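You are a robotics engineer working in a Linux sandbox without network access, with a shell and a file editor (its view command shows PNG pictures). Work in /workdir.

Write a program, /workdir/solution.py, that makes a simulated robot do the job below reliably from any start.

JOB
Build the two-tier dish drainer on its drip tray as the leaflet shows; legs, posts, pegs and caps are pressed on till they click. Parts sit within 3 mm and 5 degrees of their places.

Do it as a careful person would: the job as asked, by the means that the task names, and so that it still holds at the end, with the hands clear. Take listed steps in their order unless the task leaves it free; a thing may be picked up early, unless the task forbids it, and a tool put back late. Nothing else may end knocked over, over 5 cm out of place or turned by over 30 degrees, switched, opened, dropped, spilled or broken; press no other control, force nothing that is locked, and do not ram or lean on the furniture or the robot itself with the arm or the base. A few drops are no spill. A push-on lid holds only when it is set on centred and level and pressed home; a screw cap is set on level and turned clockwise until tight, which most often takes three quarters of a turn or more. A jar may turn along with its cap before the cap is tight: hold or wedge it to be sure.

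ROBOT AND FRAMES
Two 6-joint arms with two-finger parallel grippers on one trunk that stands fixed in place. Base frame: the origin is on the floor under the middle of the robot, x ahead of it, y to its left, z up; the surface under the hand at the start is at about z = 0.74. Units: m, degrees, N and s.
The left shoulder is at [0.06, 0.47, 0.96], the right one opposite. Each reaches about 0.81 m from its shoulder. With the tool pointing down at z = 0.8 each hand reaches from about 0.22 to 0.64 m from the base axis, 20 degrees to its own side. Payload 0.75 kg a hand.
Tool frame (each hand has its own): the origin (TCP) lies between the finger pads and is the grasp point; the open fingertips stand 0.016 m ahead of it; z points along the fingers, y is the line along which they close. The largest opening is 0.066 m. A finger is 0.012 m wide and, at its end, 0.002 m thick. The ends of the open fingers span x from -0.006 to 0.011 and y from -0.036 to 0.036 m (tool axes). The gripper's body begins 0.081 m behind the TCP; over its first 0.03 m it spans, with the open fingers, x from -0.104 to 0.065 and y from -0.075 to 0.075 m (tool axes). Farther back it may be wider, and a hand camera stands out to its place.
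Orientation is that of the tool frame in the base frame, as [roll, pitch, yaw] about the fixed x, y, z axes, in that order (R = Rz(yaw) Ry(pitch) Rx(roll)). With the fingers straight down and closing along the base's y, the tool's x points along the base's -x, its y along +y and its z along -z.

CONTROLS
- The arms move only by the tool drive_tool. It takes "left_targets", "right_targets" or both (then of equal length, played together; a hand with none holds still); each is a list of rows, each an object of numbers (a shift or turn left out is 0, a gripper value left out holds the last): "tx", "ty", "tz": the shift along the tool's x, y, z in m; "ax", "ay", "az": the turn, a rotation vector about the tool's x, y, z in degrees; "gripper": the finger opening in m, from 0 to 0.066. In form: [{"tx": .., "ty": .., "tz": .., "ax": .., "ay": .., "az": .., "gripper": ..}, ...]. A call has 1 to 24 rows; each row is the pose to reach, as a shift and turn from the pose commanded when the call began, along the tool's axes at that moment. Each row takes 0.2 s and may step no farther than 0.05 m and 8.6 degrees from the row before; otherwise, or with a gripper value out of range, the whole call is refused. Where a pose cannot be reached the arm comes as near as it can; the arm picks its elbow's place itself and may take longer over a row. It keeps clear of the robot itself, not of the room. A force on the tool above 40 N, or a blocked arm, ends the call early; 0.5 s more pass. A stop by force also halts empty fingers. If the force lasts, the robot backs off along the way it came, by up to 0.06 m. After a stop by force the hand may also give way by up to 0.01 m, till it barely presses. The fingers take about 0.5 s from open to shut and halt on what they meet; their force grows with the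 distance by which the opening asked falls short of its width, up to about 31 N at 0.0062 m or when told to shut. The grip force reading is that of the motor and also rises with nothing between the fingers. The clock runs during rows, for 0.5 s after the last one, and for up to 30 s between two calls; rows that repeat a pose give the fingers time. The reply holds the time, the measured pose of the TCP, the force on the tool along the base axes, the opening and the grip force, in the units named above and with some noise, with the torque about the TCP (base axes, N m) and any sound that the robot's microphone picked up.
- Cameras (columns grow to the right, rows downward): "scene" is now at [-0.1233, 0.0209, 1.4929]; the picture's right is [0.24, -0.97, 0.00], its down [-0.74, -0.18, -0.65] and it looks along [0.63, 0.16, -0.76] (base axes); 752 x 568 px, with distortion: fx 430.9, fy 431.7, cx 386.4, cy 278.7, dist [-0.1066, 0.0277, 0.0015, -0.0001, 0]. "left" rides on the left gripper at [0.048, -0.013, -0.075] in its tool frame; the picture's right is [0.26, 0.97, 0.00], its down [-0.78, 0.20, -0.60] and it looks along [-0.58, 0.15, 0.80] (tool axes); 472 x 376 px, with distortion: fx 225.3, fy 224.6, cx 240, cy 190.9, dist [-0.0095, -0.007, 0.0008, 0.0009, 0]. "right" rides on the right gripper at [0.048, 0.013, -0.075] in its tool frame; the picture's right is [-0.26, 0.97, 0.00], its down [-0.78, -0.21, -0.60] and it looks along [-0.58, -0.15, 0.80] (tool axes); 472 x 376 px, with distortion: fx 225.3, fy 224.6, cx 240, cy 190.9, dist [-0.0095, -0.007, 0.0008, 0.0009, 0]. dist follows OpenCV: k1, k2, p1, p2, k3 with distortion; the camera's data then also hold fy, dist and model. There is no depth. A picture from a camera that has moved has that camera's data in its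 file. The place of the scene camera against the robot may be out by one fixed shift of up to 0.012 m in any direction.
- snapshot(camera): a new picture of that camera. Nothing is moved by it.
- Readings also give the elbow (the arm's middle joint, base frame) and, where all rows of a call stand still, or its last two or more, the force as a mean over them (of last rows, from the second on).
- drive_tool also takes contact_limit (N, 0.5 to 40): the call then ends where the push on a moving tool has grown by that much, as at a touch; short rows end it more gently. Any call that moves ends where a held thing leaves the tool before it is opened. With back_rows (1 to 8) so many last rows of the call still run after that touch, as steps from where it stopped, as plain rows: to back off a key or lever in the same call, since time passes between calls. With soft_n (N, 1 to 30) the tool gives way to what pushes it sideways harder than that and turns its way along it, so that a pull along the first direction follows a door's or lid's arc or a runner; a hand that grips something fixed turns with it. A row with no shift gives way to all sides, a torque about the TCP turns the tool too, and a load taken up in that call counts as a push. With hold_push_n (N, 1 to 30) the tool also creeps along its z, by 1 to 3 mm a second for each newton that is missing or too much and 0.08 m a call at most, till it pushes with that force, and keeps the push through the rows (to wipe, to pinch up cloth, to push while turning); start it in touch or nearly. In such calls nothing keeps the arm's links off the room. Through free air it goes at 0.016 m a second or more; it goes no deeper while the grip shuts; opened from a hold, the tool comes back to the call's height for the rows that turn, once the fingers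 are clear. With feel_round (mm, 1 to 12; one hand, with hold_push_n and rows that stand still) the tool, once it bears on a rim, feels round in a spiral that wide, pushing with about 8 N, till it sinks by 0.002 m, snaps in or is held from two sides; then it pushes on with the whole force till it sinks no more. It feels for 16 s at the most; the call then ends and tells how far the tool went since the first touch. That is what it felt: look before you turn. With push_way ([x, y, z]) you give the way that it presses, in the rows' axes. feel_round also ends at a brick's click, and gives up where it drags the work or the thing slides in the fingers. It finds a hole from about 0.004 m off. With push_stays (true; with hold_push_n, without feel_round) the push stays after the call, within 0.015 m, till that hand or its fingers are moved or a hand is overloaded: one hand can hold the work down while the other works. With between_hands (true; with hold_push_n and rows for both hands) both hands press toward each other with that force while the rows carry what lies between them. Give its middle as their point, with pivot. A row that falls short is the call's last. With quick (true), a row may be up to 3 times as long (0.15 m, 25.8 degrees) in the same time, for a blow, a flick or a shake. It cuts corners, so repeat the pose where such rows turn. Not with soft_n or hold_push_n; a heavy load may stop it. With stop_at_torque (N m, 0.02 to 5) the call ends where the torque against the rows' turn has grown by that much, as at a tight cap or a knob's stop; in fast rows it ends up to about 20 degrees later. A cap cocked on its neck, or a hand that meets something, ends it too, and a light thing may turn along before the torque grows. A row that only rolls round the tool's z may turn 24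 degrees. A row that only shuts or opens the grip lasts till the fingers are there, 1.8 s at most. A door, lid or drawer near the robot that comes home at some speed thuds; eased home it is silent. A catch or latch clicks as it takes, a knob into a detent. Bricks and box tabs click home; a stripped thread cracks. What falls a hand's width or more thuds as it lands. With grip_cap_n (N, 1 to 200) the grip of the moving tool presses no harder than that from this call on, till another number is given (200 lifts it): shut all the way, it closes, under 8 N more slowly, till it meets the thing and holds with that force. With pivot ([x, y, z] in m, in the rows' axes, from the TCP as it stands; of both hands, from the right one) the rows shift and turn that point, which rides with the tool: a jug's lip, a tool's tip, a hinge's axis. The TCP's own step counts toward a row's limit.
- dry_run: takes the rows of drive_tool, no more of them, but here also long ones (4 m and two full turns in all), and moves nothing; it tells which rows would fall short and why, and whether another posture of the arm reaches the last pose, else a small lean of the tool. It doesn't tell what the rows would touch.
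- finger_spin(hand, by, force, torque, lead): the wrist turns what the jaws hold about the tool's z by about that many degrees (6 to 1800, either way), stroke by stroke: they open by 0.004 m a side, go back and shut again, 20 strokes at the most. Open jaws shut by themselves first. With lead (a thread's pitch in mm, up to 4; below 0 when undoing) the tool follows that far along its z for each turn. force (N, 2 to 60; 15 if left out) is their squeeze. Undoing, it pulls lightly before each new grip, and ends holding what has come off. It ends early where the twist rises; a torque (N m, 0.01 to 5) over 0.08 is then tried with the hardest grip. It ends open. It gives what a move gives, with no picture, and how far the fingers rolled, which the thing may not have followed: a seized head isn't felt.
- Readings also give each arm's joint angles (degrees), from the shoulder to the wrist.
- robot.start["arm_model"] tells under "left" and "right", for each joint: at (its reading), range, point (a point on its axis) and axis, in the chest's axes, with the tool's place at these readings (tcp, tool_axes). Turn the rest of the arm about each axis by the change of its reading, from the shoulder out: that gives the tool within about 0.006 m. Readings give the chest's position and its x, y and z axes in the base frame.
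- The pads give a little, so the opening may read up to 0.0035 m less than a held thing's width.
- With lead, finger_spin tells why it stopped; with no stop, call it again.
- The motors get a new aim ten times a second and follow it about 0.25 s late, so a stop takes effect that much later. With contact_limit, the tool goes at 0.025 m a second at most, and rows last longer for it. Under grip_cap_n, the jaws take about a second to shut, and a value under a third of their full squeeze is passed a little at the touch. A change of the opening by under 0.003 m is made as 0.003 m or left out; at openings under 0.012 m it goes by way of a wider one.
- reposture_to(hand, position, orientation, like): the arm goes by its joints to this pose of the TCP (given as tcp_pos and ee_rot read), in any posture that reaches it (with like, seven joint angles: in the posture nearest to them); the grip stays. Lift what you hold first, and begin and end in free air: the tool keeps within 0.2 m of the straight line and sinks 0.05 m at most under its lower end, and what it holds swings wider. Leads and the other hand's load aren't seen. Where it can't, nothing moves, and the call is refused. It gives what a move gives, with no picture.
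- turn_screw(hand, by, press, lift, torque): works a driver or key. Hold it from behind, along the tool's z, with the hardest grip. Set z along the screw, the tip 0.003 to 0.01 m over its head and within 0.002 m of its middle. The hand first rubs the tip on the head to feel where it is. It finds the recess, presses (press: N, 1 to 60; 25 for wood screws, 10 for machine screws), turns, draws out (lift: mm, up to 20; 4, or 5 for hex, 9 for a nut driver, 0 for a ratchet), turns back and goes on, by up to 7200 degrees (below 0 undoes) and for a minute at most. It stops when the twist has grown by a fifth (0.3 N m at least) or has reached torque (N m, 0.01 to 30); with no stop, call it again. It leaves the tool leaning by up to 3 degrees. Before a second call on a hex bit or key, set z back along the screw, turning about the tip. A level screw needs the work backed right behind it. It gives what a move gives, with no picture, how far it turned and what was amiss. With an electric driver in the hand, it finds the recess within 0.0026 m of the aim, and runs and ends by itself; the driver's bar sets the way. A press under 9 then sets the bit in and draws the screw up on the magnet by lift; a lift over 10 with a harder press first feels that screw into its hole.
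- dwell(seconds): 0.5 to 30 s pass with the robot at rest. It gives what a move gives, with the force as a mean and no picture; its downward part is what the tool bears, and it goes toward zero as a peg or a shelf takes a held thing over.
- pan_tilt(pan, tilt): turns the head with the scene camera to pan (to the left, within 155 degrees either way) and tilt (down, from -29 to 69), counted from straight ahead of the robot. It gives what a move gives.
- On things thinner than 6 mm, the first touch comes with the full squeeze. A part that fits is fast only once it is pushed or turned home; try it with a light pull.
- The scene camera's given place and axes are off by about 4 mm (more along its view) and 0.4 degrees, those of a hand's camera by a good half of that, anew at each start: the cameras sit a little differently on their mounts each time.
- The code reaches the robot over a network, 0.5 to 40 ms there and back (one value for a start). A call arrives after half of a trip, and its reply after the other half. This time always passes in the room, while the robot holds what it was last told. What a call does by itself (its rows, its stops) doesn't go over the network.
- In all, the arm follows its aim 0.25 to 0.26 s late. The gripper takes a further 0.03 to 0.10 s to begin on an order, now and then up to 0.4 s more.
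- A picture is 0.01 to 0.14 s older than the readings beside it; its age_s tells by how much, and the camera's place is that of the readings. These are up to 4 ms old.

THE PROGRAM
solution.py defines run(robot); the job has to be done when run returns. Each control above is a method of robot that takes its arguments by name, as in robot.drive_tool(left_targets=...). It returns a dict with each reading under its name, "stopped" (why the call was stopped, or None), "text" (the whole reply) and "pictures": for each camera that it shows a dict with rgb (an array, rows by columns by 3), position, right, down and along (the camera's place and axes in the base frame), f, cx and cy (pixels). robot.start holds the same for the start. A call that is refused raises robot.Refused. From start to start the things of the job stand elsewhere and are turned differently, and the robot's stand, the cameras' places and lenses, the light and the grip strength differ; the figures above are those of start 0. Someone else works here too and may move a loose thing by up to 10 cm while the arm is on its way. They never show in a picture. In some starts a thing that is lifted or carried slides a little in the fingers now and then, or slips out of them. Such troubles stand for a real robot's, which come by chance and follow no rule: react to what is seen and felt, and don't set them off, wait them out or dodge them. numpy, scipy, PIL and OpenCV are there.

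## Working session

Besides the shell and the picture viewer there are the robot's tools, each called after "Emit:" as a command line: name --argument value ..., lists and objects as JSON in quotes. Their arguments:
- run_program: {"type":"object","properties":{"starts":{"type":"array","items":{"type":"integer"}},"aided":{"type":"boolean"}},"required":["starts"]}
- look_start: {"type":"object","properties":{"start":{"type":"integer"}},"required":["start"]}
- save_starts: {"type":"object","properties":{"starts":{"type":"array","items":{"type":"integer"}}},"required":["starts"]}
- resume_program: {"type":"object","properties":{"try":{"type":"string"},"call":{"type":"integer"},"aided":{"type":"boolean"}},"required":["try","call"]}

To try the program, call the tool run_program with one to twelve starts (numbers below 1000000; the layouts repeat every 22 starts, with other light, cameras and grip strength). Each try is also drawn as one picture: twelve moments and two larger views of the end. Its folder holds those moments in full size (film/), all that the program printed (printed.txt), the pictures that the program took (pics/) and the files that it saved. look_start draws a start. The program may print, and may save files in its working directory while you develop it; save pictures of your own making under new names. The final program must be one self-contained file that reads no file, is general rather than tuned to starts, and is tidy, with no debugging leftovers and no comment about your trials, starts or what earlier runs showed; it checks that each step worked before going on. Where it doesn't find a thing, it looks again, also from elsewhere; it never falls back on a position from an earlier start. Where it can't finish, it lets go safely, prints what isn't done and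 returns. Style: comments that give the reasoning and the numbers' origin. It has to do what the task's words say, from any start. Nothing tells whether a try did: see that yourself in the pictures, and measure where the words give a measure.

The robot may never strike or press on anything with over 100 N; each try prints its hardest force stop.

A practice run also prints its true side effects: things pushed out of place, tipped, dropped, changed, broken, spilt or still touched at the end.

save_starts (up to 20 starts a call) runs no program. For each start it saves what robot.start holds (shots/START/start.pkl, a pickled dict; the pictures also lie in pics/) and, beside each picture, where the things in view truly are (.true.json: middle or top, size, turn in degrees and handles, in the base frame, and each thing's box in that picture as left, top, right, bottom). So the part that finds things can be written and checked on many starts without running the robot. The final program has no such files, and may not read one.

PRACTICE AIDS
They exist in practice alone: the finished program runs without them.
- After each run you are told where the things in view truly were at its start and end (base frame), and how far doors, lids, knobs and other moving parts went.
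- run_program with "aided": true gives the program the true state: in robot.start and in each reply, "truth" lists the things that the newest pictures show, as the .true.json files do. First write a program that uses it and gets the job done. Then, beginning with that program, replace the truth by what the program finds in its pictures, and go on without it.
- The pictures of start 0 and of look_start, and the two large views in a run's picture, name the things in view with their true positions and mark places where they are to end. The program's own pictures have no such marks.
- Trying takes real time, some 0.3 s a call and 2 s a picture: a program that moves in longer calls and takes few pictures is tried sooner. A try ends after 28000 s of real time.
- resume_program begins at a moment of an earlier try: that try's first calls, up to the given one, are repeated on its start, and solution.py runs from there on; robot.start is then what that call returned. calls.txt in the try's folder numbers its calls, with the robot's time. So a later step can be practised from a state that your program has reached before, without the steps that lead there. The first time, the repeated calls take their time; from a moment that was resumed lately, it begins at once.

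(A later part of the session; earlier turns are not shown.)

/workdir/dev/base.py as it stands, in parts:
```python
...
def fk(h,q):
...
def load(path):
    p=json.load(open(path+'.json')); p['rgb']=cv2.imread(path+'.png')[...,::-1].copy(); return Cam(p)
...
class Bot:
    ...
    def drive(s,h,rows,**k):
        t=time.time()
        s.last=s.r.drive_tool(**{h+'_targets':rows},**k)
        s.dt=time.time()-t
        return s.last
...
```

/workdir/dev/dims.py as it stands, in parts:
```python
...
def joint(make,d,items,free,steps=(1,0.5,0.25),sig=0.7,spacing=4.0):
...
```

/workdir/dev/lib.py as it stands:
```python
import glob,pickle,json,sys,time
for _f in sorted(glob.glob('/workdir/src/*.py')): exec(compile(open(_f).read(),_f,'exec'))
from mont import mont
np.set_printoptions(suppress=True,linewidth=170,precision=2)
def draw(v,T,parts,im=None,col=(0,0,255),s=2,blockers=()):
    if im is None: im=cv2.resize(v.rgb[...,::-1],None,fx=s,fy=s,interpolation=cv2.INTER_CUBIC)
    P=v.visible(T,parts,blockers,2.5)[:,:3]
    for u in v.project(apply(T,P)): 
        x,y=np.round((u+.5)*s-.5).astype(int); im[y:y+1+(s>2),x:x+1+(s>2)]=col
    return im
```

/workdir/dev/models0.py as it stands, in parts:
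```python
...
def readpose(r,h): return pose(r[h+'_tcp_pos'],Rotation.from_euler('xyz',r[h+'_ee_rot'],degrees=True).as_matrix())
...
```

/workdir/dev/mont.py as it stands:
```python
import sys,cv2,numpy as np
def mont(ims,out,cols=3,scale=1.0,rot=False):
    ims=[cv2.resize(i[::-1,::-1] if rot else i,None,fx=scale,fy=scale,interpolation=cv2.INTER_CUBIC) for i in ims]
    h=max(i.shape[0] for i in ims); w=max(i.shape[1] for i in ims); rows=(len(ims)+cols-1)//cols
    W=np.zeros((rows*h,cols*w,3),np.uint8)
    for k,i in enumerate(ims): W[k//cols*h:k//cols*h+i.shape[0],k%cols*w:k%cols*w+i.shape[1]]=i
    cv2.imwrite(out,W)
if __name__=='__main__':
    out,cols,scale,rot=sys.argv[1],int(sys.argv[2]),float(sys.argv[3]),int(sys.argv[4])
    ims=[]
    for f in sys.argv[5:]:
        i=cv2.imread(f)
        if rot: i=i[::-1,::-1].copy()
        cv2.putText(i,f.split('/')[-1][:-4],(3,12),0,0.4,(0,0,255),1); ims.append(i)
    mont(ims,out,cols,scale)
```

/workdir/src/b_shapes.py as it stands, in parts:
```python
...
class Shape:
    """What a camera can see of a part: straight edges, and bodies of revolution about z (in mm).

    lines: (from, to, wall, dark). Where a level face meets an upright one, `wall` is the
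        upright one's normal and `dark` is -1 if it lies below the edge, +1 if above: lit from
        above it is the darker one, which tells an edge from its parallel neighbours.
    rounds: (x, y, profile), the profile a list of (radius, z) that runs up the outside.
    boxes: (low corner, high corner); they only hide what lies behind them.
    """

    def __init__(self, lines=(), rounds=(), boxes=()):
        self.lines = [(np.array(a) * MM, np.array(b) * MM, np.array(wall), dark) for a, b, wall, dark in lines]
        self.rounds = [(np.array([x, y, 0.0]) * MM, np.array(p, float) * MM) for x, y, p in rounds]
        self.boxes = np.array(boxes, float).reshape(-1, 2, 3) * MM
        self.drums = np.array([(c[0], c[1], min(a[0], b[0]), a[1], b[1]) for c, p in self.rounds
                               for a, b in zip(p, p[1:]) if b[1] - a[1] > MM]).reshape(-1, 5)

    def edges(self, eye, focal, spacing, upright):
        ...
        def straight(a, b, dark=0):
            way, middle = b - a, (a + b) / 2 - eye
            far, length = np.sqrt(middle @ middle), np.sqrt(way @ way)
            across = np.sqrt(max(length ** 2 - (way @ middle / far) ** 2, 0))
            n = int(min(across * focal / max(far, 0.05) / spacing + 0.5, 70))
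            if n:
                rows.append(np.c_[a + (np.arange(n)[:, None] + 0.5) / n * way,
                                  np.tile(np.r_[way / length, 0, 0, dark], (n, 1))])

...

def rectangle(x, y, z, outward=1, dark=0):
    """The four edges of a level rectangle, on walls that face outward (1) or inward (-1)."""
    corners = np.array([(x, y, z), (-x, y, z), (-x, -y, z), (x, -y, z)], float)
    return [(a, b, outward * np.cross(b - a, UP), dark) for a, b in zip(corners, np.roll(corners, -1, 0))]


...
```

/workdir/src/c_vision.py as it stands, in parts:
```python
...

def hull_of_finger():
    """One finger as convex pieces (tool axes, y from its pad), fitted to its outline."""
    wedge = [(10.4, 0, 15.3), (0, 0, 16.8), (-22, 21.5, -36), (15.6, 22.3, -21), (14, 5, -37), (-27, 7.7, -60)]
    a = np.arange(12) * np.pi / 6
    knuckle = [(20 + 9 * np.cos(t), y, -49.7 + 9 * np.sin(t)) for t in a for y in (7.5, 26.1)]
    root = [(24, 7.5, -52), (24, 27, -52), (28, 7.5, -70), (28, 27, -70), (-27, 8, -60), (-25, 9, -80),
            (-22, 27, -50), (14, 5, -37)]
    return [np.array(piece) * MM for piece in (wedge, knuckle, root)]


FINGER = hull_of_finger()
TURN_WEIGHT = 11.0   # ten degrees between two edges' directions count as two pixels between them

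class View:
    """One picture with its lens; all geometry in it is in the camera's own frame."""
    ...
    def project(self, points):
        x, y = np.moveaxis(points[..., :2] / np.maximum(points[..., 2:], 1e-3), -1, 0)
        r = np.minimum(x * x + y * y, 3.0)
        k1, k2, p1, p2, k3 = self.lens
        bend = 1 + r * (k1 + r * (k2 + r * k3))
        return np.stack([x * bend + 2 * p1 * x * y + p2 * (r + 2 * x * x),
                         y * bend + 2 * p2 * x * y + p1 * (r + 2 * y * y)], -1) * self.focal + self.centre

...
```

```bash
cd /workdir/dev; python - <<'EOF'
import pickle,numpy as np
from base import *
np.set_printoptions(suppress=True,linewidth=190,precision=2)
def jac(h,q):
    p,R=fk(h,q); J=[]
    for i in range(6):
        d=q.copy(); d[i]+=1e-3; a,A=fk(h,d); J.append(np.r_[a-p,Rot.from_matrix(A@R.T).as_rotvec()]/np.radians(1e-3))
    return np.array(J)
for s in (4,20):
    R=pickle.load(open(f'../runs/008_start{s}/rec.pkl','rb'))[:-1]
    T=np.array([jac('right',r['q'])@np.r_[r['F'],r['M']] for r in R]); E=np.array([r['q']-r['cmd'] for r in R])
    for t,e in list(zip(T,E))[-11:]: print(t,e)
    for j in (1,2,4):
        print(j,'free',np.polyfit(E[:26,j],T[:26,j],1)*[57.3,1],'press',np.polyfit(E[-8:,j],T[-8:,j],1)*[57.3,1])
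    print('waist',np.polyfit(E[:26,0],T[:26,0],1)*[57.3,1])
print(R[-1]['text'][-700:])
EOF
```

```text
[ 0.21 -0.21  0.    0.06  0.06  0.02] [ 0.17  0.4   0.54  0.45  0.28 -0.13]
[ 0.52 -0.28  0.09  0.07  0.13  0.01] [ 0.12  0.44  0.26  0.92  0.55 -0.71]
[ 0.6  -3.38 -0.91  0.11  0.02  0.02] [ 0.14 -0.09  0.3  -0.12  0.09 -0.08]
[ 0.1  -6.92 -1.87  0.02 -0.11 -0.  ] [ 0.15 -0.95  0.11 -0.32 -0.17  0.24]
[ 0.67 -8.13 -2.49  0.11 -0.28  0.01] [ 0.14 -1.4  -0.15 -0.4  -0.06  0.41]
[  0.42 -10.33  -3.51   0.08  -0.57   0.01] [ 0.14 -1.78 -0.27 -0.21 -0.26  0.25]
[  0.39 -11.48  -3.87   0.14  -0.67   0.06] [ 0.13 -2.21 -0.48 -0.48 -0.23  0.52]
[  0.34 -13.21  -5.03   0.06  -1.09  -0.01] [ 0.11 -2.62 -0.62 -0.27 -0.38  0.32]
[  0.65 -14.49  -5.34   0.09  -1.17  -0.01] [ 0.13 -3.09 -0.58 -0.27 -0.66  0.25]
[  0.31 -15.89  -6.11   0.09  -1.44   0.01] [ 0.15 -3.54 -0.75 -0.63 -0.65  0.64]
[ -0.09 -17.03  -6.39   0.01  -1.55  -0.03] [ 0.11 -3.99 -0.85 -0.33 -0.79  0.34]
1 free [42.42 -0.69] press [195.17  -3.85]
2 free [33.94 -0.25] press [289.77  -2.06]
4 free [26.22 -0.1 ] press [107.58  -0.11]
waist [16.81 -0.12]
[ 0.22 -0.31 -0.1   0.03  0.01 -0.  ] [ 0.28  0.31  0.44 -0.3   0.34  0.37]
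[ 0.04 -0.14 -0.01  0.02  0.03  0.02] [ 0.3   0.4   0.16 -0.61  0.22  0.7 ]
[ 0.33 -4.32 -1.8   0.02 -0.33 -0.02] [ 0.22 -0.24  0.3  -0.36 -0.18  0.41]
[-0.11 -8.56 -3.21 -0.01 -0.56 -0.02] [ 0.24 -1.29  0.43 -0.49 -0.46  0.58]
[-0.09 -9.6  -3.25 -0.01 -0.52 -0.03] [ 0.25 -1.68  0.13 -0.74 -0.49  0.84]
[ -0.37 -11.13  -4.1    0.02  -0.78   0.02] [ 0.23 -2.15  0.14 -0.71 -0.72  0.9 ]
[  0.29 -12.42  -4.4    0.07  -0.84   0.01] [ 0.19 -2.47 -0.26 -0.58 -0.6   0.75]
[ -0.02 -13.39  -4.71   0.03  -0.9   -0.  ] [ 0.24 -3.03 -0.23 -1.02 -0.58  1.25]
[ -0.25 -14.93  -5.41  -0.    -1.17  -0.02] [ 0.23 -3.45 -0.35 -1.04 -0.75  1.36]
[  0.66 -15.8   -5.86   0.12  -1.31   0.03] [ 0.22 -3.81 -0.64 -0.73 -0.68  0.98]
[ -0.41 -17.81  -6.68   0.03  -1.63   0.02] [ 0.27 -4.17 -0.89 -0.67 -0.78  0.81]
1 free [54.27 -0.84] press [174.86  -4.54]
2 free [42.49 -0.33] press [156.41  -4.13]
4 free [36.75 -0.14] press [149.21   0.68]
waist [15.28 -0.03]
0, 0.0, 0.01]
left_opening: 0.066
left_finger_force: 0.0
left_joint angles: [3.8, -11.2, 0.0, 114.1, 0.7, 77.2, 3.7]
left_elbow: [0.0601, 0.47, 1.266]
right_tcp_pos: [0.5218, -0.762, 0.7596]
right_ee_rot: [-179.5, 30.8, 150.5]
right_contact_force: [-10.2, 5.7, 37.2]
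right_mean force: [-9.44, 6.4, 36.69]
right_wrist_torque: [0.03, 0.19, -0.06]
right_opening: 0.0
right_finger_force: 16.9
right_joint angles: [-32.8, 40.3, 0.0, 96.6, 5.3, 12.4, -8.0]
right_elbow: [0.261, -0.5999, 1.1501]
right joints allow a turn about the tool's z of: [180.0, -170.0]
chest position: [-0.0008, 0.0008, 0.9598]
chest axes: [[1.0, 0.0, 0.0008], [0.0, 1.0, -0.001], [-0.0008, 0.001, 1.0]]
head pan, tilt: [-8.9, 54.0]
```

```bash
cd /workdir; cat > src/a_geometry.py <<'EOF'
import itertools

import cv2
import numpy as np
from scipy import ndimage
from scipy.spatial import ConvexHull, cKDTree
from scipy.spatial.transform import Rotation

MM = 0.001
DEG = np.pi / 180
UP = np.array([0.0, 0.0, 1.0])
TABLE = 0.74


# ---------------------------------------------------------------- poses (4 x 4, single or stacked)

def length(v):
    return np.linalg.norm(v, axis=-1)


def unit(v):
    return np.asarray(v, float) / np.maximum(length(v), 1e-12)[..., None]


def turn(axis, degrees):
    """Rotation matrix about "x", "y" or "z"."""
    c, s = np.cos(np.multiply(degrees, DEG)), np.sin(np.multiply(degrees, DEG))
    i, j, k = {"x": (0, 1, 2), "y": (1, 2, 0), "z": (2, 0, 1)}[axis]
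    R = np.zeros(np.shape(c) + (3, 3))
    R[..., i, i], R[..., j, j], R[..., k, k], R[..., j, k], R[..., k, j] = 1, c, c, -s, s
    return R


def pose(p=(0, 0, 0), R=np.eye(3)):
    T = np.zeros(np.broadcast_shapes(np.shape(p)[:-1], np.shape(R)[:-2]) + (4, 4))
    T[..., :3, :3], T[..., :3, 3], T[..., 3, 3] = R, p, 1
    return T


def inv(T):
    R = np.swapaxes(T[..., :3, :3], -1, -2)
    return pose(-(R @ T[..., :3, 3:])[..., 0], R)


def apply(T, points):
    moved = np.asarray(points, float) @ np.swapaxes(T[..., :3, :3], -1, -2)
    return moved + (T[..., :3, 3] if np.ndim(points) == 1 else T[..., None, :3, 3])


def shifted(T, by):
    return pose(T[..., :3, 3] + by, T[..., :3, :3])


def from_six(v):
    """Pose from a shift and a rotation vector (radians)."""
    return pose(v[:3], cv2.Rodrigues(np.array(v[3:], float))[0])


def to_six(T):
    return np.concatenate([T[..., :3, 3], Rotation.from_matrix(T[..., :3, :3]).as_rotvec()], -1)


def cross_matrix(v):
    return np.cross(np.eye(3), v)


def carry(T):
    """Turns a small motion (six numbers) in the axes of T into the same motion in the outer axes."""
    R = T[:3, :3]
    return np.block([[R, cross_matrix(T[:3, 3]) @ R], [np.zeros((3, 3)), R]])


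def spread_of(shift, degrees, T=np.eye(4)):
    """Covariance of a small motion with these deviations about the origin and in the axes of T."""
    sizes = np.r_[np.broadcast_to(shift, 3), np.broadcast_to(degrees, 3) * DEG]
    return carry(T) @ np.diag(sizes ** 2) @ carry(T).T


def heading(v):
    return np.arctan2(v[..., 1], v[..., 0]) / DEG


def level(degrees):
    """Level unit vector with this heading."""
    return turn("z", degrees)[..., 0]


def wrap(degrees, period=360):
    return (degrees + period / 2) % period - period / 2


def angle(a, b):
    return np.arccos(np.clip((unit(a) * unit(b)).sum(-1), -1, 1)) / DEG


def swing(a, b):
    """The shortest rotation that takes direction a to direction b."""
    return from_six(np.r_[0, 0, 0, unit(np.cross(a, b)) * angle(a, b) * DEG])[:3, :3]


def between(A, B, shares):
    """Poses on the straight way from A to B."""
    step = to_six(inv(A) @ B)
    return np.array([A @ from_six(s * step) for s in shares])


def grid(*axes):
    return np.array(list(itertools.product(*axes)), float)
EOF
cat > dev/t8.py <<'EOF'
from models0 import *
L=pickle.load(open('../runs/007_start0/log.pkl','rb'))
def box(x,y,z): return grid(x,y,z)
def prism(xz,y): return np.array([(x,b,z) for x,z in xz for b in y])
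FING=[np.array([(10.4, 0, 15.3), (0, 0, 16.8), (-22, 21.5, -36), (15.6, 22.3, -21), (14, 5, -37), (-27, 7.7, -60)])]+[f*1e3 for f in FINGER[1:]]
BODY=[np.vstack([box((-35,35),(-45,45),(-81,-105)),box((-18,18),(-75,75),(-81,-105))]),box((-24,24),(-32,32),(-105,-225)),
 prism([(-101.5,-95.7),(-63.5,-113.5),(-111.2,-116.5),(-73.2,-134.3)],(-21,21))]
ims=[]
for l in L:
    v=View(l['pic']); T=inv(v.pose)@readpose(l['read'],'left'); s=2 if l['cam']!='scene' else 4
    im=cv2.resize((255*(v.rgb[...,::-1]/255.)**.5).astype(np.uint8),None,fx=s,fy=s,interpolation=cv2.INTER_CUBIC)
    for P in BODY+[(f+[0,33,0])*[1,k,1] for f in FING for k in(1,-1)]:
        u=(v.project(apply(T,P*MM))+.5)*s-.5; cv2.polylines(im,[cv2.convexHull(u.round().astype(np.int32))],True,(0,0,255),1)
    c=((v.project(apply(T,[0,0,-.1]))+.5)*s).astype(int); im=np.pad(im,((400,400),(400,400),(0,0)))[c[1]+150:c[1]+650,c[0]+170:c[0]+630]
    ims.append(im[::-1,::-1] if s==2 else im)
mont(ims[:8],'/tmp/m.png',4)
EOF
cd dev; python t8.py
```

```text
(no output)
```

View /tmp/m.png

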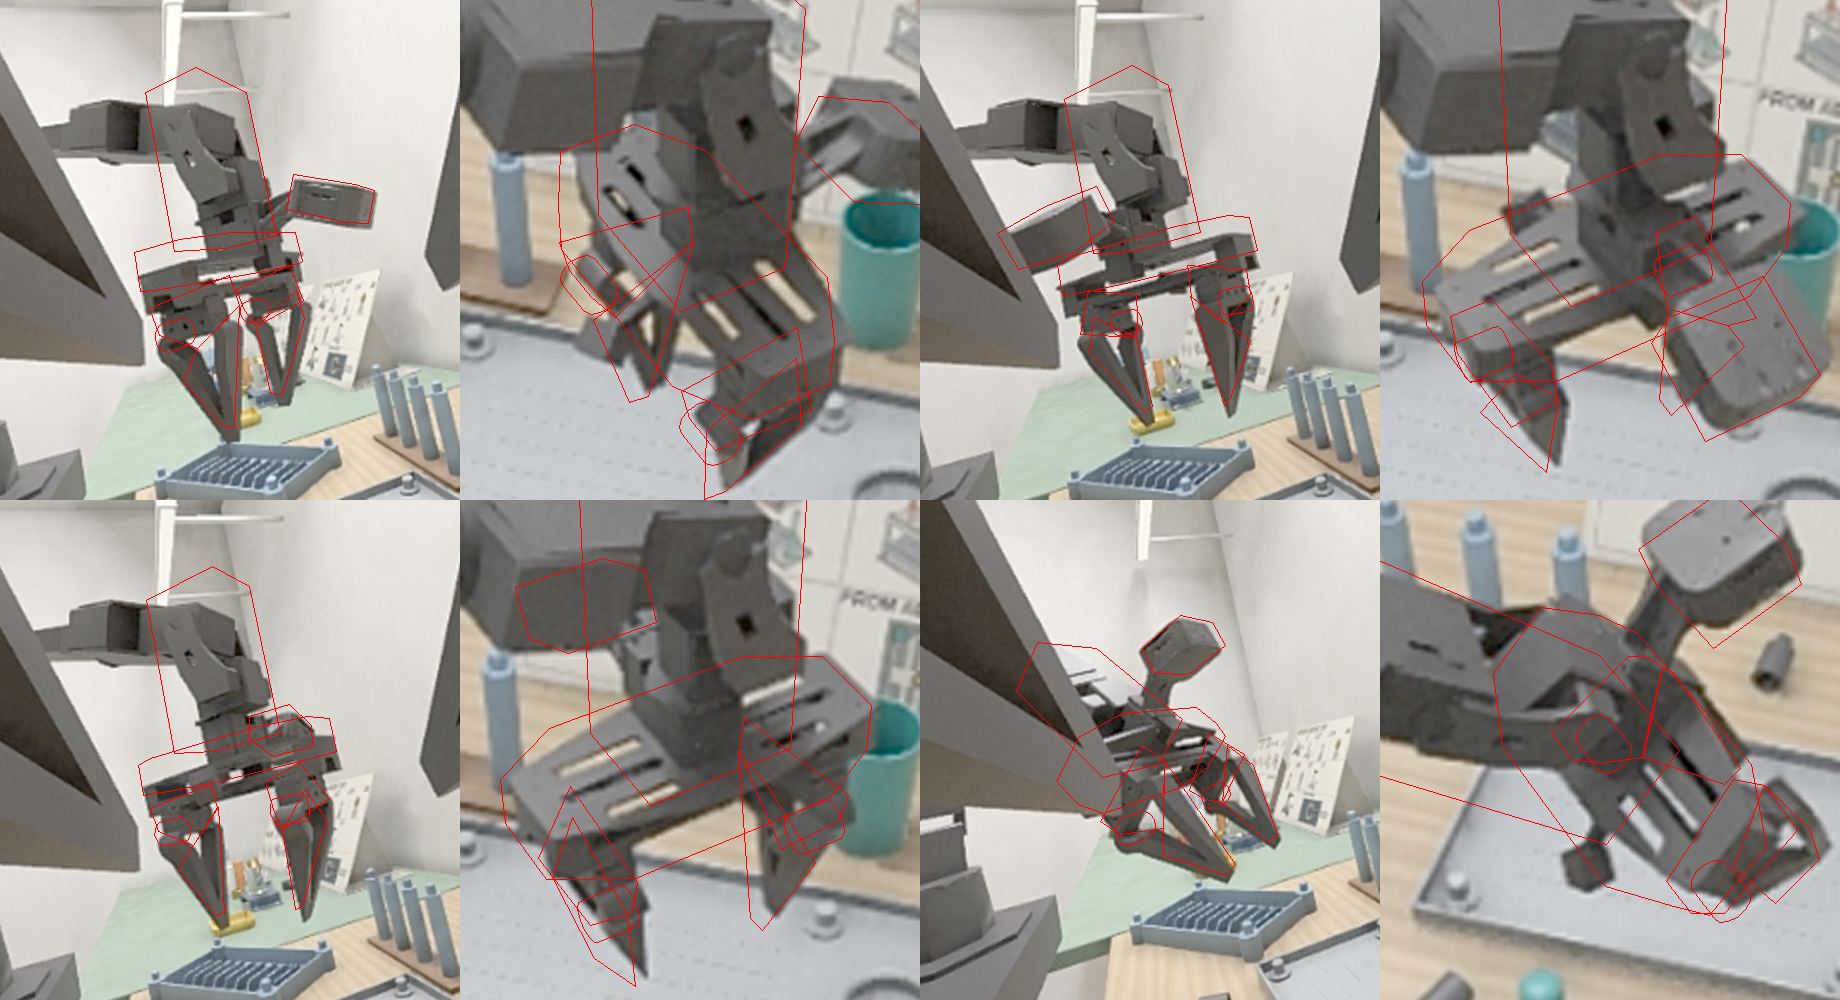

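```bash
cd /workdir/dev; cat > t9.py <<'EOF'
from lib import *
def top(v,z,s=450):
    y,x=np.meshgrid(1.0-np.arange(2.0*s)/s,1.05-np.arange(1.25*s)/s)
    u=v.project(apply(inv(v.pose),np.stack([x,y,x*0+z],-1))).astype(np.float32)
    im=cv2.remap((255*(v.rgb[...,::-1]/255.)**.7).astype(np.uint8),u[...,0],u[...,1],cv2.INTER_CUBIC)
    for a in np.arange(-.1,1.01,.1):
        cv2.putText(im,'%.1f'%a,(int(s)+3,int((1.05-a)*s)),0,.4,(0,0,255))
        for b in np.arange(-.9,.91,.1): cv2.circle(im,(int((1-b)*s),int((1.05-a)*s)),1,(0,0,255),-1)
    return im
ims=[]
for f in ('009_start4/pics/004_scene','009_start20/pics/004_scene'):
    p=json.load(open('../runs/'+f+'.json')); p['rgb']=cv2.imread('../runs/'+f+'.png')[...,::-1]; v=View(p)
    ims+=[top(v,.74),top(v,.833)]
mont(ims,'/tmp/m.png',2)
EOF
python t9.py
```

```text
(no output)
```

View /tmp/m.png

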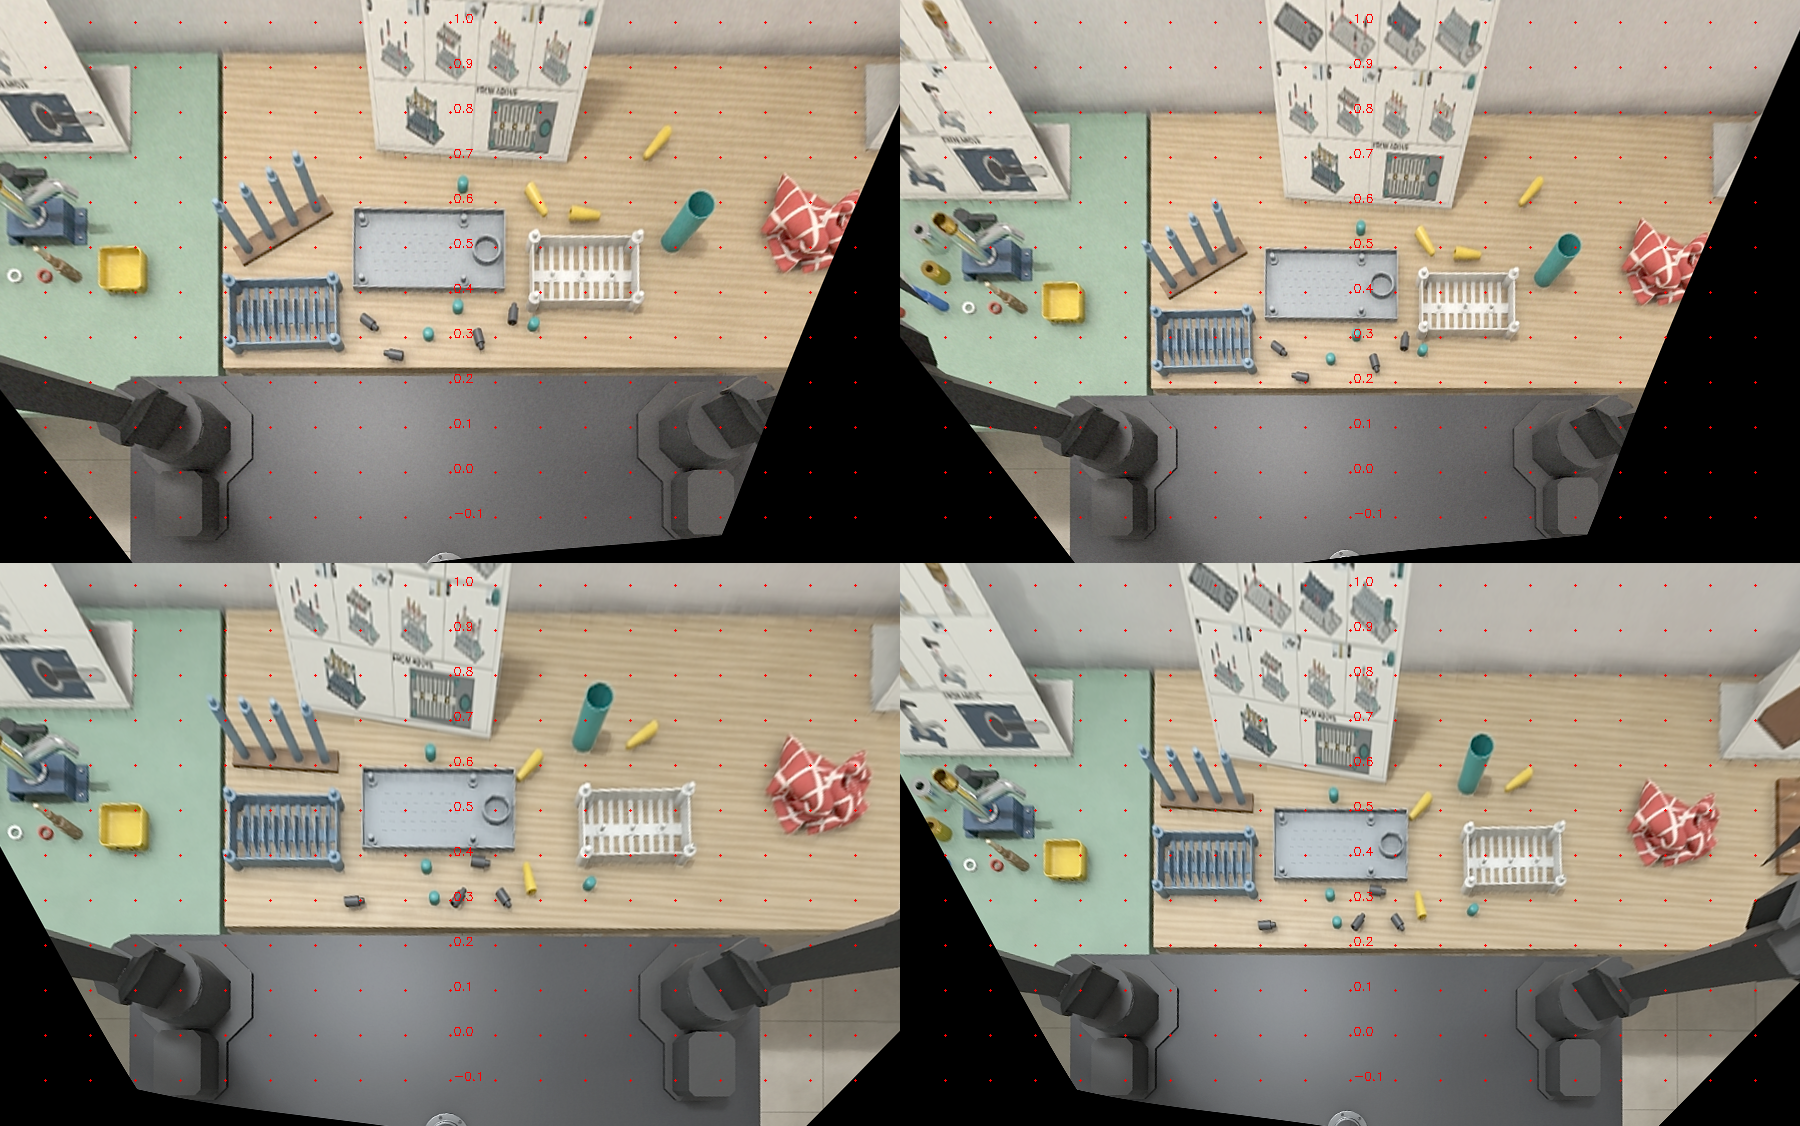

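```bash
cd /workdir; python - <<'EOF'
s=open('src/b_shapes.py').read()
s=s.replace('''    boxes: (low corner, high corner); they only hide what lies behind them.
''','''    boxes: (low corner, high corner); they hide what lies behind them, and are in the way.
''').replace('"""What a camera can see of a part: straight edges, and bodies of revolution about z (in mm).','"""A rigid thing, made of straight edges, bodies of revolution about z and boxes (given in mm).')
s=s.replace('''        self.drums = np.array([(c[0], c[1], min(a[0], b[0]), a[1], b[1]) for c, p in self.rounds
                               for a, b in zip(p, p[1:]) if b[1] - a[1] > MM]).reshape(-1, 5)
''','''        # Each rising piece of a profile as (x, y, least radius, from z, to z, greatest radius).
        self.drums = np.array([(c[0], c[1], min(a[0], b[0]), a[1], b[1], max(a[0], b[0])) for c, p in self.rounds
                               for a, b in zip(p, p[1:]) if b[1] > a[1]]).reshape(-1, 6)
        ring = level(np.arange(0, 360, 30))
        self.pieces = [grid(*box.T) for box in self.boxes] + [
            np.vstack([c + r * ring + z * UP for r, z in p[i:i + 2]])
            for c, p in self.rounds for i in range(len(p) - 1) if p[i + 1, 1] > p[i, 1]]
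        self.corners = np.vstack(self.pieces)
        self.low, self.high = self.corners.min(0), self.corners.max(0)

    def distance(self, points):
        """How far these points are from the shape; negative inside."""
        x, y, z = points.T[:, None]
        (x0, y0, z0), (x1, y1, z1) = self.boxes.transpose(1, 2, 0)[..., None]
        cx, cy, _, foot, top, radius = self.drums.T[..., None]
        nearest = np.full(len(points), np.inf)
        for out in ([np.maximum(x0 - x, x - x1), np.maximum(y0 - y, y - y1), np.maximum(z0 - z, z - z1)],
                    [np.hypot(x - cx, y - cy) - radius, np.maximum(foot - z, z - top)]):
            gap = np.sqrt(sum(np.maximum(o, 0) ** 2 for o in out)) + np.minimum(np.max(out, 0), 0)
            nearest = np.minimum(nearest, gap.min(0, initial=np.inf))
        return nearest
''')
s=s.replace('''            far, length = np.sqrt(middle @ middle), np.sqrt(way @ way)
            across = np.sqrt(max(length ** 2 - (way @ middle / far) ** 2, 0))''','''            far, size = np.sqrt(middle @ middle), np.sqrt(way @ way)
            across = np.sqrt(max(size ** 2 - (way @ middle / far) ** 2, 0))''').replace("np.r_[way / length, 0, 0, dark]","np.r_[way / size, 0, 0, dark]")
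s=s[:s.index('def rectangle')]+'''def skin(pieces, spacing):
    """Points about `spacing` apart on the faces of convex pieces, with their corners first."""
    points = [piece[ConvexHull(piece).vertices] for piece in pieces]
    for piece in pieces:
        for triangle in piece[ConvexHull(piece).simplices]:
            n = int(length(triangle - np.roll(triangle, 1, 0)).max() / spacing * 1.5) + 1
            points.append(np.array([(i, j, n - i - j) for i in range(n + 1) for j in range(n + 1 - i)]) / n @ triangle)
    points = np.vstack(points)
    tree, kept = cKDTree(points), np.ones(len(points), bool)
    for i in range(len(points)):
        if kept[i]:
            kept[[k for k in tree.query_ball_point(points[i], 0.75 * spacing) if k != i]] = False
    return points[kept]


def rectangle(x, y, z, outward=1, dark=0, gap=0):
    """The edges of a level rectangle, on walls that face outward (1) or inward (-1), less its corners."""
    corners = np.array([(x, y, z), (-x, y, z), (-x, -y, z), (x, -y, z)], float)
    return [(a + gap * unit(b - a), b - gap * unit(b - a), outward * np.cross(b - a, UP), dark)
            for a, b in zip(corners, np.roll(corners, -1, 0))]


def walls(x, y, thick, z0, z1):
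    """Four walls round a rectangle whose outer half sizes are x and y."""
    return [((-x, y - thick, z0), (x, y, z1)), ((-x, -y, z0), (x, thick - y, z1)),
            ((x - thick, -y, z0), (x, y, z1)), ((-x, -y, z0), (thick - x, y, z1))]


def spigot(radius, z0, z1, chamfer=1.4):
    return [(radius, z0), (radius, z1 - chamfer), (radius - chamfer, z1), (0, z1)]


# ---------------------------------------------------------------- the kit
# Sizes in mm, measured by fitting these outlines to close-up pictures of the parts. Every part
# has its origin in the middle of its underside and z up as it stands in the finished drainer.

CORNERS = grid((-110, 110), (-65, 65))
RACK_X, RING_X = -35.0, 124.8          # middle of the rack and of the cup's ring along the tray
TRAY_FLOOR, STUD_SEAT = 5.7, 9.8
LEG_RISE, TIER_RISE, POST_RISE = 29.7, 29.5, 94.5   # from a part's underside to the seat of the next
PEG_PITCH, PEG_SEAT = 65.9, 6.7
WALL_X, WALL_Y, WALL_TOP = 112.8, 67.8, 26.7        # a tier's walls, to their middle


def tray_shape():
    x, y, wall, top = 165.2, 86.0, 2.8, 16.6
    lines = (rectangle(x, y, top, 1, -1) + rectangle(x - wall, y - wall, top, -1, -1) + rectangle(x, y, 2.7)
             + rectangle(x - wall, y - wall, TRAY_FLOOR, -1, 1))
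    stud = [(15, TRAY_FLOOR), (11.9, TRAY_FLOOR), (11.9, STUD_SEAT)] + spigot(5.8, STUD_SEAT, 22.2)
    ring = [(35, TRAY_FLOOR), (30.1, TRAY_FLOOR), (30.1, 18.4), (25.5, 18.4), (25.5, TRAY_FLOOR)]
    return Shape(lines, [(RACK_X + a, b, stud) for a, b in CORNERS] + [(RING_X, 0, ring)],
                 walls(x, y, wall, 0, top) + [((-x, -y, 0), (x, y, TRAY_FLOOR))])


def tier_shape(ribbed):
    """A frame with a sleeve at each corner, nine slats and a centre strip; ribs or three studs on it."""
    half, floor, slat, strip = 1.6, 4.15, 4.75, 12.8
    x, y, slats = WALL_X + half, WALL_Y + half, np.arange(-88, 89, 22)
    lines = (rectangle(x, y, WALL_TOP, 1, -1, 17) + rectangle(x, y, 0.3, gap=17)
             + rectangle(x - 2 * half, y - 2 * half, WALL_TOP, -1, -1, 14))
    boxes = walls(x, y, 2 * half, 0, WALL_TOP) + [((-x, -strip, 0), (x, strip, floor))]
    rounds = [(a, b, [(0, 0), (13, 0), (13, TIER_RISE)] + spigot(5.7, TIER_RISE, 42, 0.9)) for a, b in CORNERS]
    for a, b in zip(np.r_[2 * half - x, slats + slat], np.r_[slats - slat, x - 2 * half]):
        lines += [((a, s * strip, floor), (b, s * strip, floor), (0, s, 0), -1) for s in (1, -1)]
    for at in slats:
        boxes.append(((at - slat, -y, 0), (at + slat, y, floor)))
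        for s, t in grid((1, -1), (1, -1)):
            lines.append(((at + s * slat, t * strip, floor), (at + s * slat, t * 66, floor), (s, 0, 0), -1))
        if ribbed:
            boxes += [((at - 1.45, -wide, floor), (at + 1.45, wide, top)) for wide, top in ((28, 22), (34, 13))]
            for s in (1, -1):
                foot, top = np.array([at + s * 1.45, 39.6, floor]), np.array([at + s * 1.45, 27.8, 22])
                other = np.array([1, -1, 1])
                lines += [(a, b, (s, 0, 0), dark) for a, b, dark in (
                    (top, top * other, -1), (foot, foot * other, 1), (foot, top, 0), (foot * other, top * other, 0))]
    if not ribbed:
        stud = [(12.8, floor), (11.8, floor), (11.8, PEG_SEAT)] + spigot(4.4, PEG_SEAT, 17.6, 0.9)
        rounds += [(k * PEG_PITCH, 0, stud) for k in (-1, 0, 1)]
    return Shape(lines, rounds, boxes)


def turned(profile):
    return Shape(rounds=[(0, 0, profile)])


def tube(rise):
    """A leg or post: a socket below, a spigot above."""
    return turned([(6.1, 3), (6.1, 0), (10.35, 0), (10.35, rise)] + spigot(5.8, rise, rise + 12.3))


SHAPES = {
    "tray": tray_shape(), "plate tier": tier_shape(True), "glass tier": tier_shape(False),
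    "leg": tube(LEG_RISE), "post": tube(POST_RISE),
    "cup": turned([(0, 0), (23.6, 0), (25.4, 42), (27.2, 85), (25.0, 85), (24.0, 65)]),
    "peg": turned([(6.3, 3), (6.3, 0), (11, 0), (11, 11), (9.25, 34), (6.7, 62), (4.1, 65.6), (0, 67)]),
    "cap": turned([(0, 0), (12.05, 0), (12.05, 13), (11.3, 17), (7.8, 19.6), (4, 20.7), (0, 21)]),
}
'''
open('src/b_shapes.py','w').write(s)
EOF
cat > src/d_arm.py <<'EOF'
# ---------------------------------------------------------------- the arms
# Joints in degrees: waist, shoulder, elbow, forearm roll, wrist pitch, wrist roll. The left arm's
# waist and rolls read mirrored; here both arms count alike. Lengths and ranges are arm_model's.

UPPER_ARM, FOREARM, HAND = np.array([0.06, 0.0, 0.3]), 0.3, 0.1997
JOINT_LOW = np.array([-110, -60, 8, -168, 17, -168])   # the wrist is singular when straight
JOINT_HIGH = np.array([110, 69.5, 160, 168, 108, 168])  # bent further, the gripper nears the forearm
STIFFNESS = np.array([43, 190, 230, 78, 110, 10]) * DEG   # N m per degree, from pressing on the table
DOWN = np.diag([-1.0, 1.0, -1.0])
WIDE = 0.066


def chain(q):
    """Elbow, wrist and tool pose for joints q, counted from the shoulder."""
    upper = turn("z", q[..., 0]) @ turn("y", q[..., 1])
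    fore = upper @ turn("y", q[..., 2] - 90)
    R = fore @ turn("x", q[..., 3]) @ turn("y", q[..., 4]) @ turn("x", q[..., 5]) @ turn("y", 90)
    elbow = upper @ UPPER_ARM
    wrist = elbow + FOREARM * fore[..., 0]
    return elbow, wrist, pose(wrist + HAND * R[..., 2], R)


def joints_for(T):
    """Joints (elbow up, wrist pitch positive) for tool poses counted from the shoulder; nan if too far."""
    wrist = T[..., :3, 3] - HAND * T[..., :3, 2]
    far, upper = length(wrist), length(UPPER_ARM)
    rise = np.arcsin(wrist[..., 2] / far) / DEG
    with np.errstate(invalid="ignore"):
        a = np.arccos((upper ** 2 + far ** 2 - FOREARM ** 2) / (2 * upper * far)) / DEG
        b = np.arccos((FOREARM ** 2 + far ** 2 - upper ** 2) / (2 * FOREARM * far)) / DEG
    shoulder = np.arctan2(UPPER_ARM[2], UPPER_ARM[0]) / DEG - rise - a
    M = turn("y", rise - b) @ turn("z", -heading(wrist)) @ T[..., :3, :3] @ turn("y", -90)
    return np.stack([heading(wrist), shoulder, 90 - shoulder - rise + b,
                     np.arctan2(M[..., 1, 0], -M[..., 2, 0]) / DEG, np.arccos(np.clip(M[..., 0, 0], -1, 1)) / DEG,
                     np.arctan2(M[..., 0, 1], M[..., 0, 2]) / DEG], -1)


def jacobian(q):
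    """Shift of the TCP and turn of the tool (base axes, columns) per radian of each joint."""
    here, moved = chain(q)[2], chain(q + 1e-3 * np.eye(6))[2]
    return np.c_[moved[:, :3, 3] - here[:3, 3],
                 Rotation.from_matrix(moved[:, :3, :3] @ here[:3, :3].T).as_rotvec()].T / (1e-3 * DEG)


def gravity_load(q):
    """Rough torque (N m) of the arm's weight on each joint: 9, 5 and 9 N at elbow, wrist and gripper."""
    elbow, wrist, tool = chain(q + 1e-3 * np.vstack([np.zeros(6), np.eye(6)]))
    energy = 9 * elbow[:, 2] + 14 * wrist[:, 2] + 9 * 0.08 * tool[:, 2, 2]
    return (energy[0] - energy[1:]) / (1e-3 * DEG)


def finger_pieces():
    """One finger as convex pieces (tool axes, y from its pad), fitted to its outline in pictures."""
    wedge = [(10.4, 0, 15.3), (0, 0, 16.8), (10.4, 2.2, 15.3), (0, 2.2, 16.8), (-22, 21.5, -36), (15.6, 22.3, -21),
             (14, 5, -37), (-27, 7.7, -60)]
    knuckle = [(20 + 9 * x, y, -49.7 + 9 * z) for x, z, _ in level(np.arange(0, 360, 30)) for y in (7.5, 26.1)]
    root = [(24, 7.5, -52), (24, 27, -52), (28, 7.5, -80), (28, 27, -80), (-27, 8, -60), (-27, 8, -80),
            (-27, 27, -80), (-22, 27, -45), (14, 5, -37)]
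    return [np.array(piece) * MM for piece in (wedge, knuckle, root)]


def body_pieces():
    """The gripper's rail, its motor and wrist, the hand camera, and the box on its bracket opposite."""
    rail = np.vstack([grid((-35, 35), (-45, 45), (-81, -100)), grid((-20, 20), (-75, 75), (-81, -100))])
    box = [(x, y, z) for x, z in ((-102, -96), (-63, -113), (-112, -117), (-73, -135)) for y in (-21, 21)]
    return [np.array(piece) * MM for piece in (
        rail, grid((-35, 25), (-32, 32), (-100, -225)), grid((43, 65), (-24, 24), (-73, -97)), box)]


FINGER, BODY = finger_pieces(), body_pieces()
FINGER_SKIN = np.vstack([skin(FINGER[:1], 6 * MM), skin(FINGER[1:], 16 * MM)])
BODY_SKIN = np.vstack([skin(BODY[:2], 24 * MM), skin(BODY[2:], 18 * MM)])


def both_fingers(points, opening):
    return [(points + (0, opening / 2, 0)) * (1, side, 1) for side in (1, -1)]


class Trouble(Exception):
    """A step did not go as planned; the work is looked over and planned anew."""


class Arm:
    """One arm. `q` and `tool` are where it truly is, as far as the calibration knows."""

    def __init__(self, robot, name):
        self.robot, self.name = robot, name
        self.side = 1 if name == "left" else -1
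        self.mirror = np.array([-self.side, 1, 1, -self.side, 1, -self.side])
        self.shoulder = np.array([0.06, 0.47 * self.side, 0.96])
        # What the calibration finds: joint offsets, the camera's place on the hand, the shoulder's shift.
        self.errors = np.zeros(15)
        self.take_in(robot.start)
        self.mount = inv(shifted(chain(self.reading)[2], self.shoulder)) @ View(robot.start["pictures"][name]).pose
        self.aim = None      # the commanded joints; unknown at first and after a stop
        self.load = None     # the part in the fingers
        # A joint comes to rest at aim + a + b load - way (c + d |load|), in degrees; learnt while moving.
        self.lag = np.array([[0, 0, 0.3, 0], [0, 0.14, 0.2, 0.06], [0, 0.14, 0.3, 0.05],
                             [0, 0.2, 0.15, 0], [0, 0.3, 0.15, 0], [0, 0, 0.15, 0]])
        self.lag_spread = np.tile(np.diag([0.1, 0.04, 0.1, 0.03]) ** 2, (6, 1, 1))

    def take_in(self, reply):
        self.reply = reply
        self.opening, self.force = reply[self.name + "_opening"], np.array(reply[self.name + "_contact_force"])
        # The joints read to 0.1 degrees only; the pose, read to 0.1 mm, refines them.
        q = np.delete(reply[self.name + "_joint angles"], 2) * self.mirror
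        R = Rotation.from_euler("xyz", reply[self.name + "_ee_rot"], degrees=True).as_matrix()
        T = chain(q)[2]
        off = np.r_[reply[self.name + "_tcp_pos"] - self.shoulder - T[:3, 3],
                    Rotation.from_matrix(R @ T[:3, :3].T).as_rotvec()]
        weight = np.repeat([1 / (0.15 * MM), 1 / (0.05 * DEG)], 3)
        slope = weight[:, None] * jacobian(q) * DEG
        self.reading = q + np.linalg.solve(slope.T @ slope + np.eye(6) / 0.1 ** 2, slope.T @ (weight * off))

    @property
    def q(self):
        return self.reading + self.errors[:6]

    @property
    def origin(self):
        return self.shoulder + self.errors[12:]

    @property
    def tool(self):
        return self.tool_at(self.q)

    @property
    def eye(self):
        """The hand camera in the tool's frame."""
        return self.mount @ from_six(self.errors[6:12])

    @property
    def camera(self):
        return self.tool @ self.eye

    def tool_at(self, q):
        return shifted(chain(q)[2], self.origin)

    def joints(self, T):
        return joints_for(shifted(T, -self.origin))

    def room(self, q):
        """Degrees to the nearest limit of a joint; negative or nan where the pose cannot be taken."""
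        read = q - self.errors[:6]
        return np.minimum(read - JOINT_LOW, JOINT_HIGH - read).min(-1)

    def lag_terms(self, q, way):
        load = gravity_load(q)
        return np.c_[np.ones(6), load, -way, -way * np.abs(load)]

    def send(self, aims, opening=None):
        """Drives through these commanded joints, one row each."""
        for first in range(0, len(aims), 24):
            batch = np.array(aims[first:first + 24])
            steps = to_six(inv(chain(self.aim)[2]) @ chain(batch)[2]) / np.repeat([1, DEG], 3)
            rows = [dict(zip(("tx", "ty", "tz", "ax", "ay", "az"), map(float, step))) for step in steps]
            if opening is not None:
                rows = [dict(row, gripper=float(opening)) for row in rows]
            self.take_in(self.robot.drive_tool(**{self.name + "_targets": rows}))
            self.aim = batch[-1]
            if self.reply["stopped"] or "out of reach" in self.reply["text"]:
                self.aim = None
                raise Trouble(f"the {self.name} arm stopped: {self.reply['stopped'] or 'out of reach'}")

    def follow(self, waypoints, opening=None, pace=1.0, push=None):
        """Goes through these true joints, at this share of the top speed.

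        Each joint is aimed beyond its goal by its sag and friction. push: a force (base axes)
        that the tool is to exert at the last waypoint; the joints' springs are wound up for it.
        """
        start = at = self.reading
        aims, way = [], np.zeros(6)
        for goal in np.array(waypoints) - self.errors[:6]:
            way = np.clip((goal - at) / 0.12, -1, 1)
            aims.append(goal - (self.lag_terms(goal, way) * self.lag).sum(1))
            at = goal
        if push is not None:
            aims[-1] = aims[-1] + jacobian(at)[:3].T @ push / STIFFNESS
        rows = [self.aim]
        for aim in aims:
            fine = chain(np.linspace(rows[-1], aim, 21))[2]
            steps = to_six(inv(fine[:-1]) @ fine[1:])
            # A row may be 0.05 m and 8.6 degrees long.
            count = 20 * max(length(steps[:, :3]).max() / 0.048, length(steps[:, 3:]).max() / (8.3 * DEG)) / pace
            rows += list(np.linspace(rows[-1], aim, int(count) + 2)[1:])
        self.send(rows[1:], opening)
        if push is None:
            self.learn(way, np.abs(self.reading - start))

    def learn(self, way, moved):
        """A Kalman step on the lag of those joints that slid up to their rest in free air."""
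        terms = self.lag_terms(self.reading, way)
        for j in np.nonzero((np.abs(way) == 1) & (moved > 0.15))[0]:
            self.lag_spread[j, 0, 0] += 0.03 ** 2
            gain = self.lag_spread[j] @ terms[j]
            miss = self.reading[j] - self.aim[j] - terms[j] @ self.lag[j]
            variance = terms[j] @ gain + (0.1 if j < 3 else 0.3) ** 2
            if miss ** 2 < 12 * variance:
                self.lag[j] += gain * miss / variance
                self.lag_spread[j] -= np.outer(gain, gain) / variance

    def slide(self, T, opening=None, pace=0.25, push=None):
        """Takes the tool straight to pose T."""
        count = int(length(T[:3, 3] - self.tool[:3, 3]) / 0.02) + 1
        waypoints = self.joints(between(self.tool, T, np.arange(1, count + 1) / count))
        if not (self.room(waypoints) > -4).all():
            raise Trouble(f"the {self.name} arm cannot go straight on")
        self.follow(waypoints, opening, pace, push)

    def settle(self, T, within=0.8 * MM, point=(0, 0, 0)):
        """Corrects until this point of the tool is that near to its place; heights count half."""
        for _ in range(4):
            off = apply(T, point) - apply(self.tool, point)
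            if length(off * (1, 1, 0.5)) < within and length(to_six(inv(T) @ self.tool)[3:]) < 0.6 * DEG:
                return
            self.slide(T)

    def grip(self, opening):
        self.send([self.aim], opening)

    def reset_aim(self):
        """Rows count from the commanded pose, which no reading tells; an absolute move makes it known."""
        aim = self.reading - (self.lag_terms(self.reading, np.zeros(6)) * self.lag).sum(1)
        T = shifted(chain(aim)[2], self.shoulder)
        self.take_in(self.robot.reposture_to(
            hand=self.name, position=T[:3, 3].tolist(), like=np.insert(aim * self.mirror, 2, 0).tolist(),
            orientation=Rotation.from_matrix(T[:3, :3]).as_euler("xyz", degrees=True).tolist()))
        self.aim = aim
EOF
python - <<'EOF'
s=open('/workdir/src/c_vision.py').read()
a=s.index('def hull_of_finger'); b=s.index('TURN_WEIGHT')
s=s[:a]+s[b:]
open('/workdir/src/c_vision.py','w').write(s)
EOF
cd dev; python - <<'EOF'
import time; t=time.time()
from lib import *
import base
print(time.time()-t,len(FINGER_SKIN),len(BODY_SKIN))
class R: pass
r=R(); r.start=pickle.load(open('../shots/0/start.pkl','rb'))
for h in('left','right'):
    a=Arm(r,h); print(a.reading,r.start[h+'_joint angles'],a.tool[:3,3]*1e3,r.start[h+'_tcp_pos'],a.mount[:3,3]*1e3,a.joints(a.tool))
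    print(r.start['pictures'][h]['position'],r.start['pictures'][h]['right'])
q=np.array([-33,29,98,20,28,-5.]); print(joints_for(chain(q)[2]),gravity_load(q))
print(SHAPES['leg'].distance(np.array([[0,0,.01],[.02,0,.01],[0,0,.05]])))
EOF
```

```text
0.60178542137146 182 164
[-30.53  -4.    97.45   0.02  87.74 -30.32] [30.6, -4.0, 0.0, 97.4, 0.0, 87.8, 30.3] [ 347.91  300.27 1045.75] [0.3479, 0.3003, 1.0457] [ 48.31 -12.83 -75.05] [-30.53  -4.    97.45   0.02  87.74 -30.32]
[0.3  0.29 1.12] [-0.25  0.97  0.02]
[54.84 30.21 56.04  0.03 95.16 54.43] [54.8, 30.3, 0.0, 56.0, 0.1, 95.2, 54.4] [ 346.27  -63.42 1009.04] [0.3462, -0.0635, 1.009] [ 48.28  12.   -74.1 ] [54.84 30.21 56.04  0.03 95.16 54.43]
[ 0.3  -0.05  1.08] [ 0.25  0.97 -0.02]
[-33.  29.  98.  20.  28.  -5.] [ 0.    8.22  3.67 -0.09  0.27  0.  ]
[-0.01  0.01  0.01]
```

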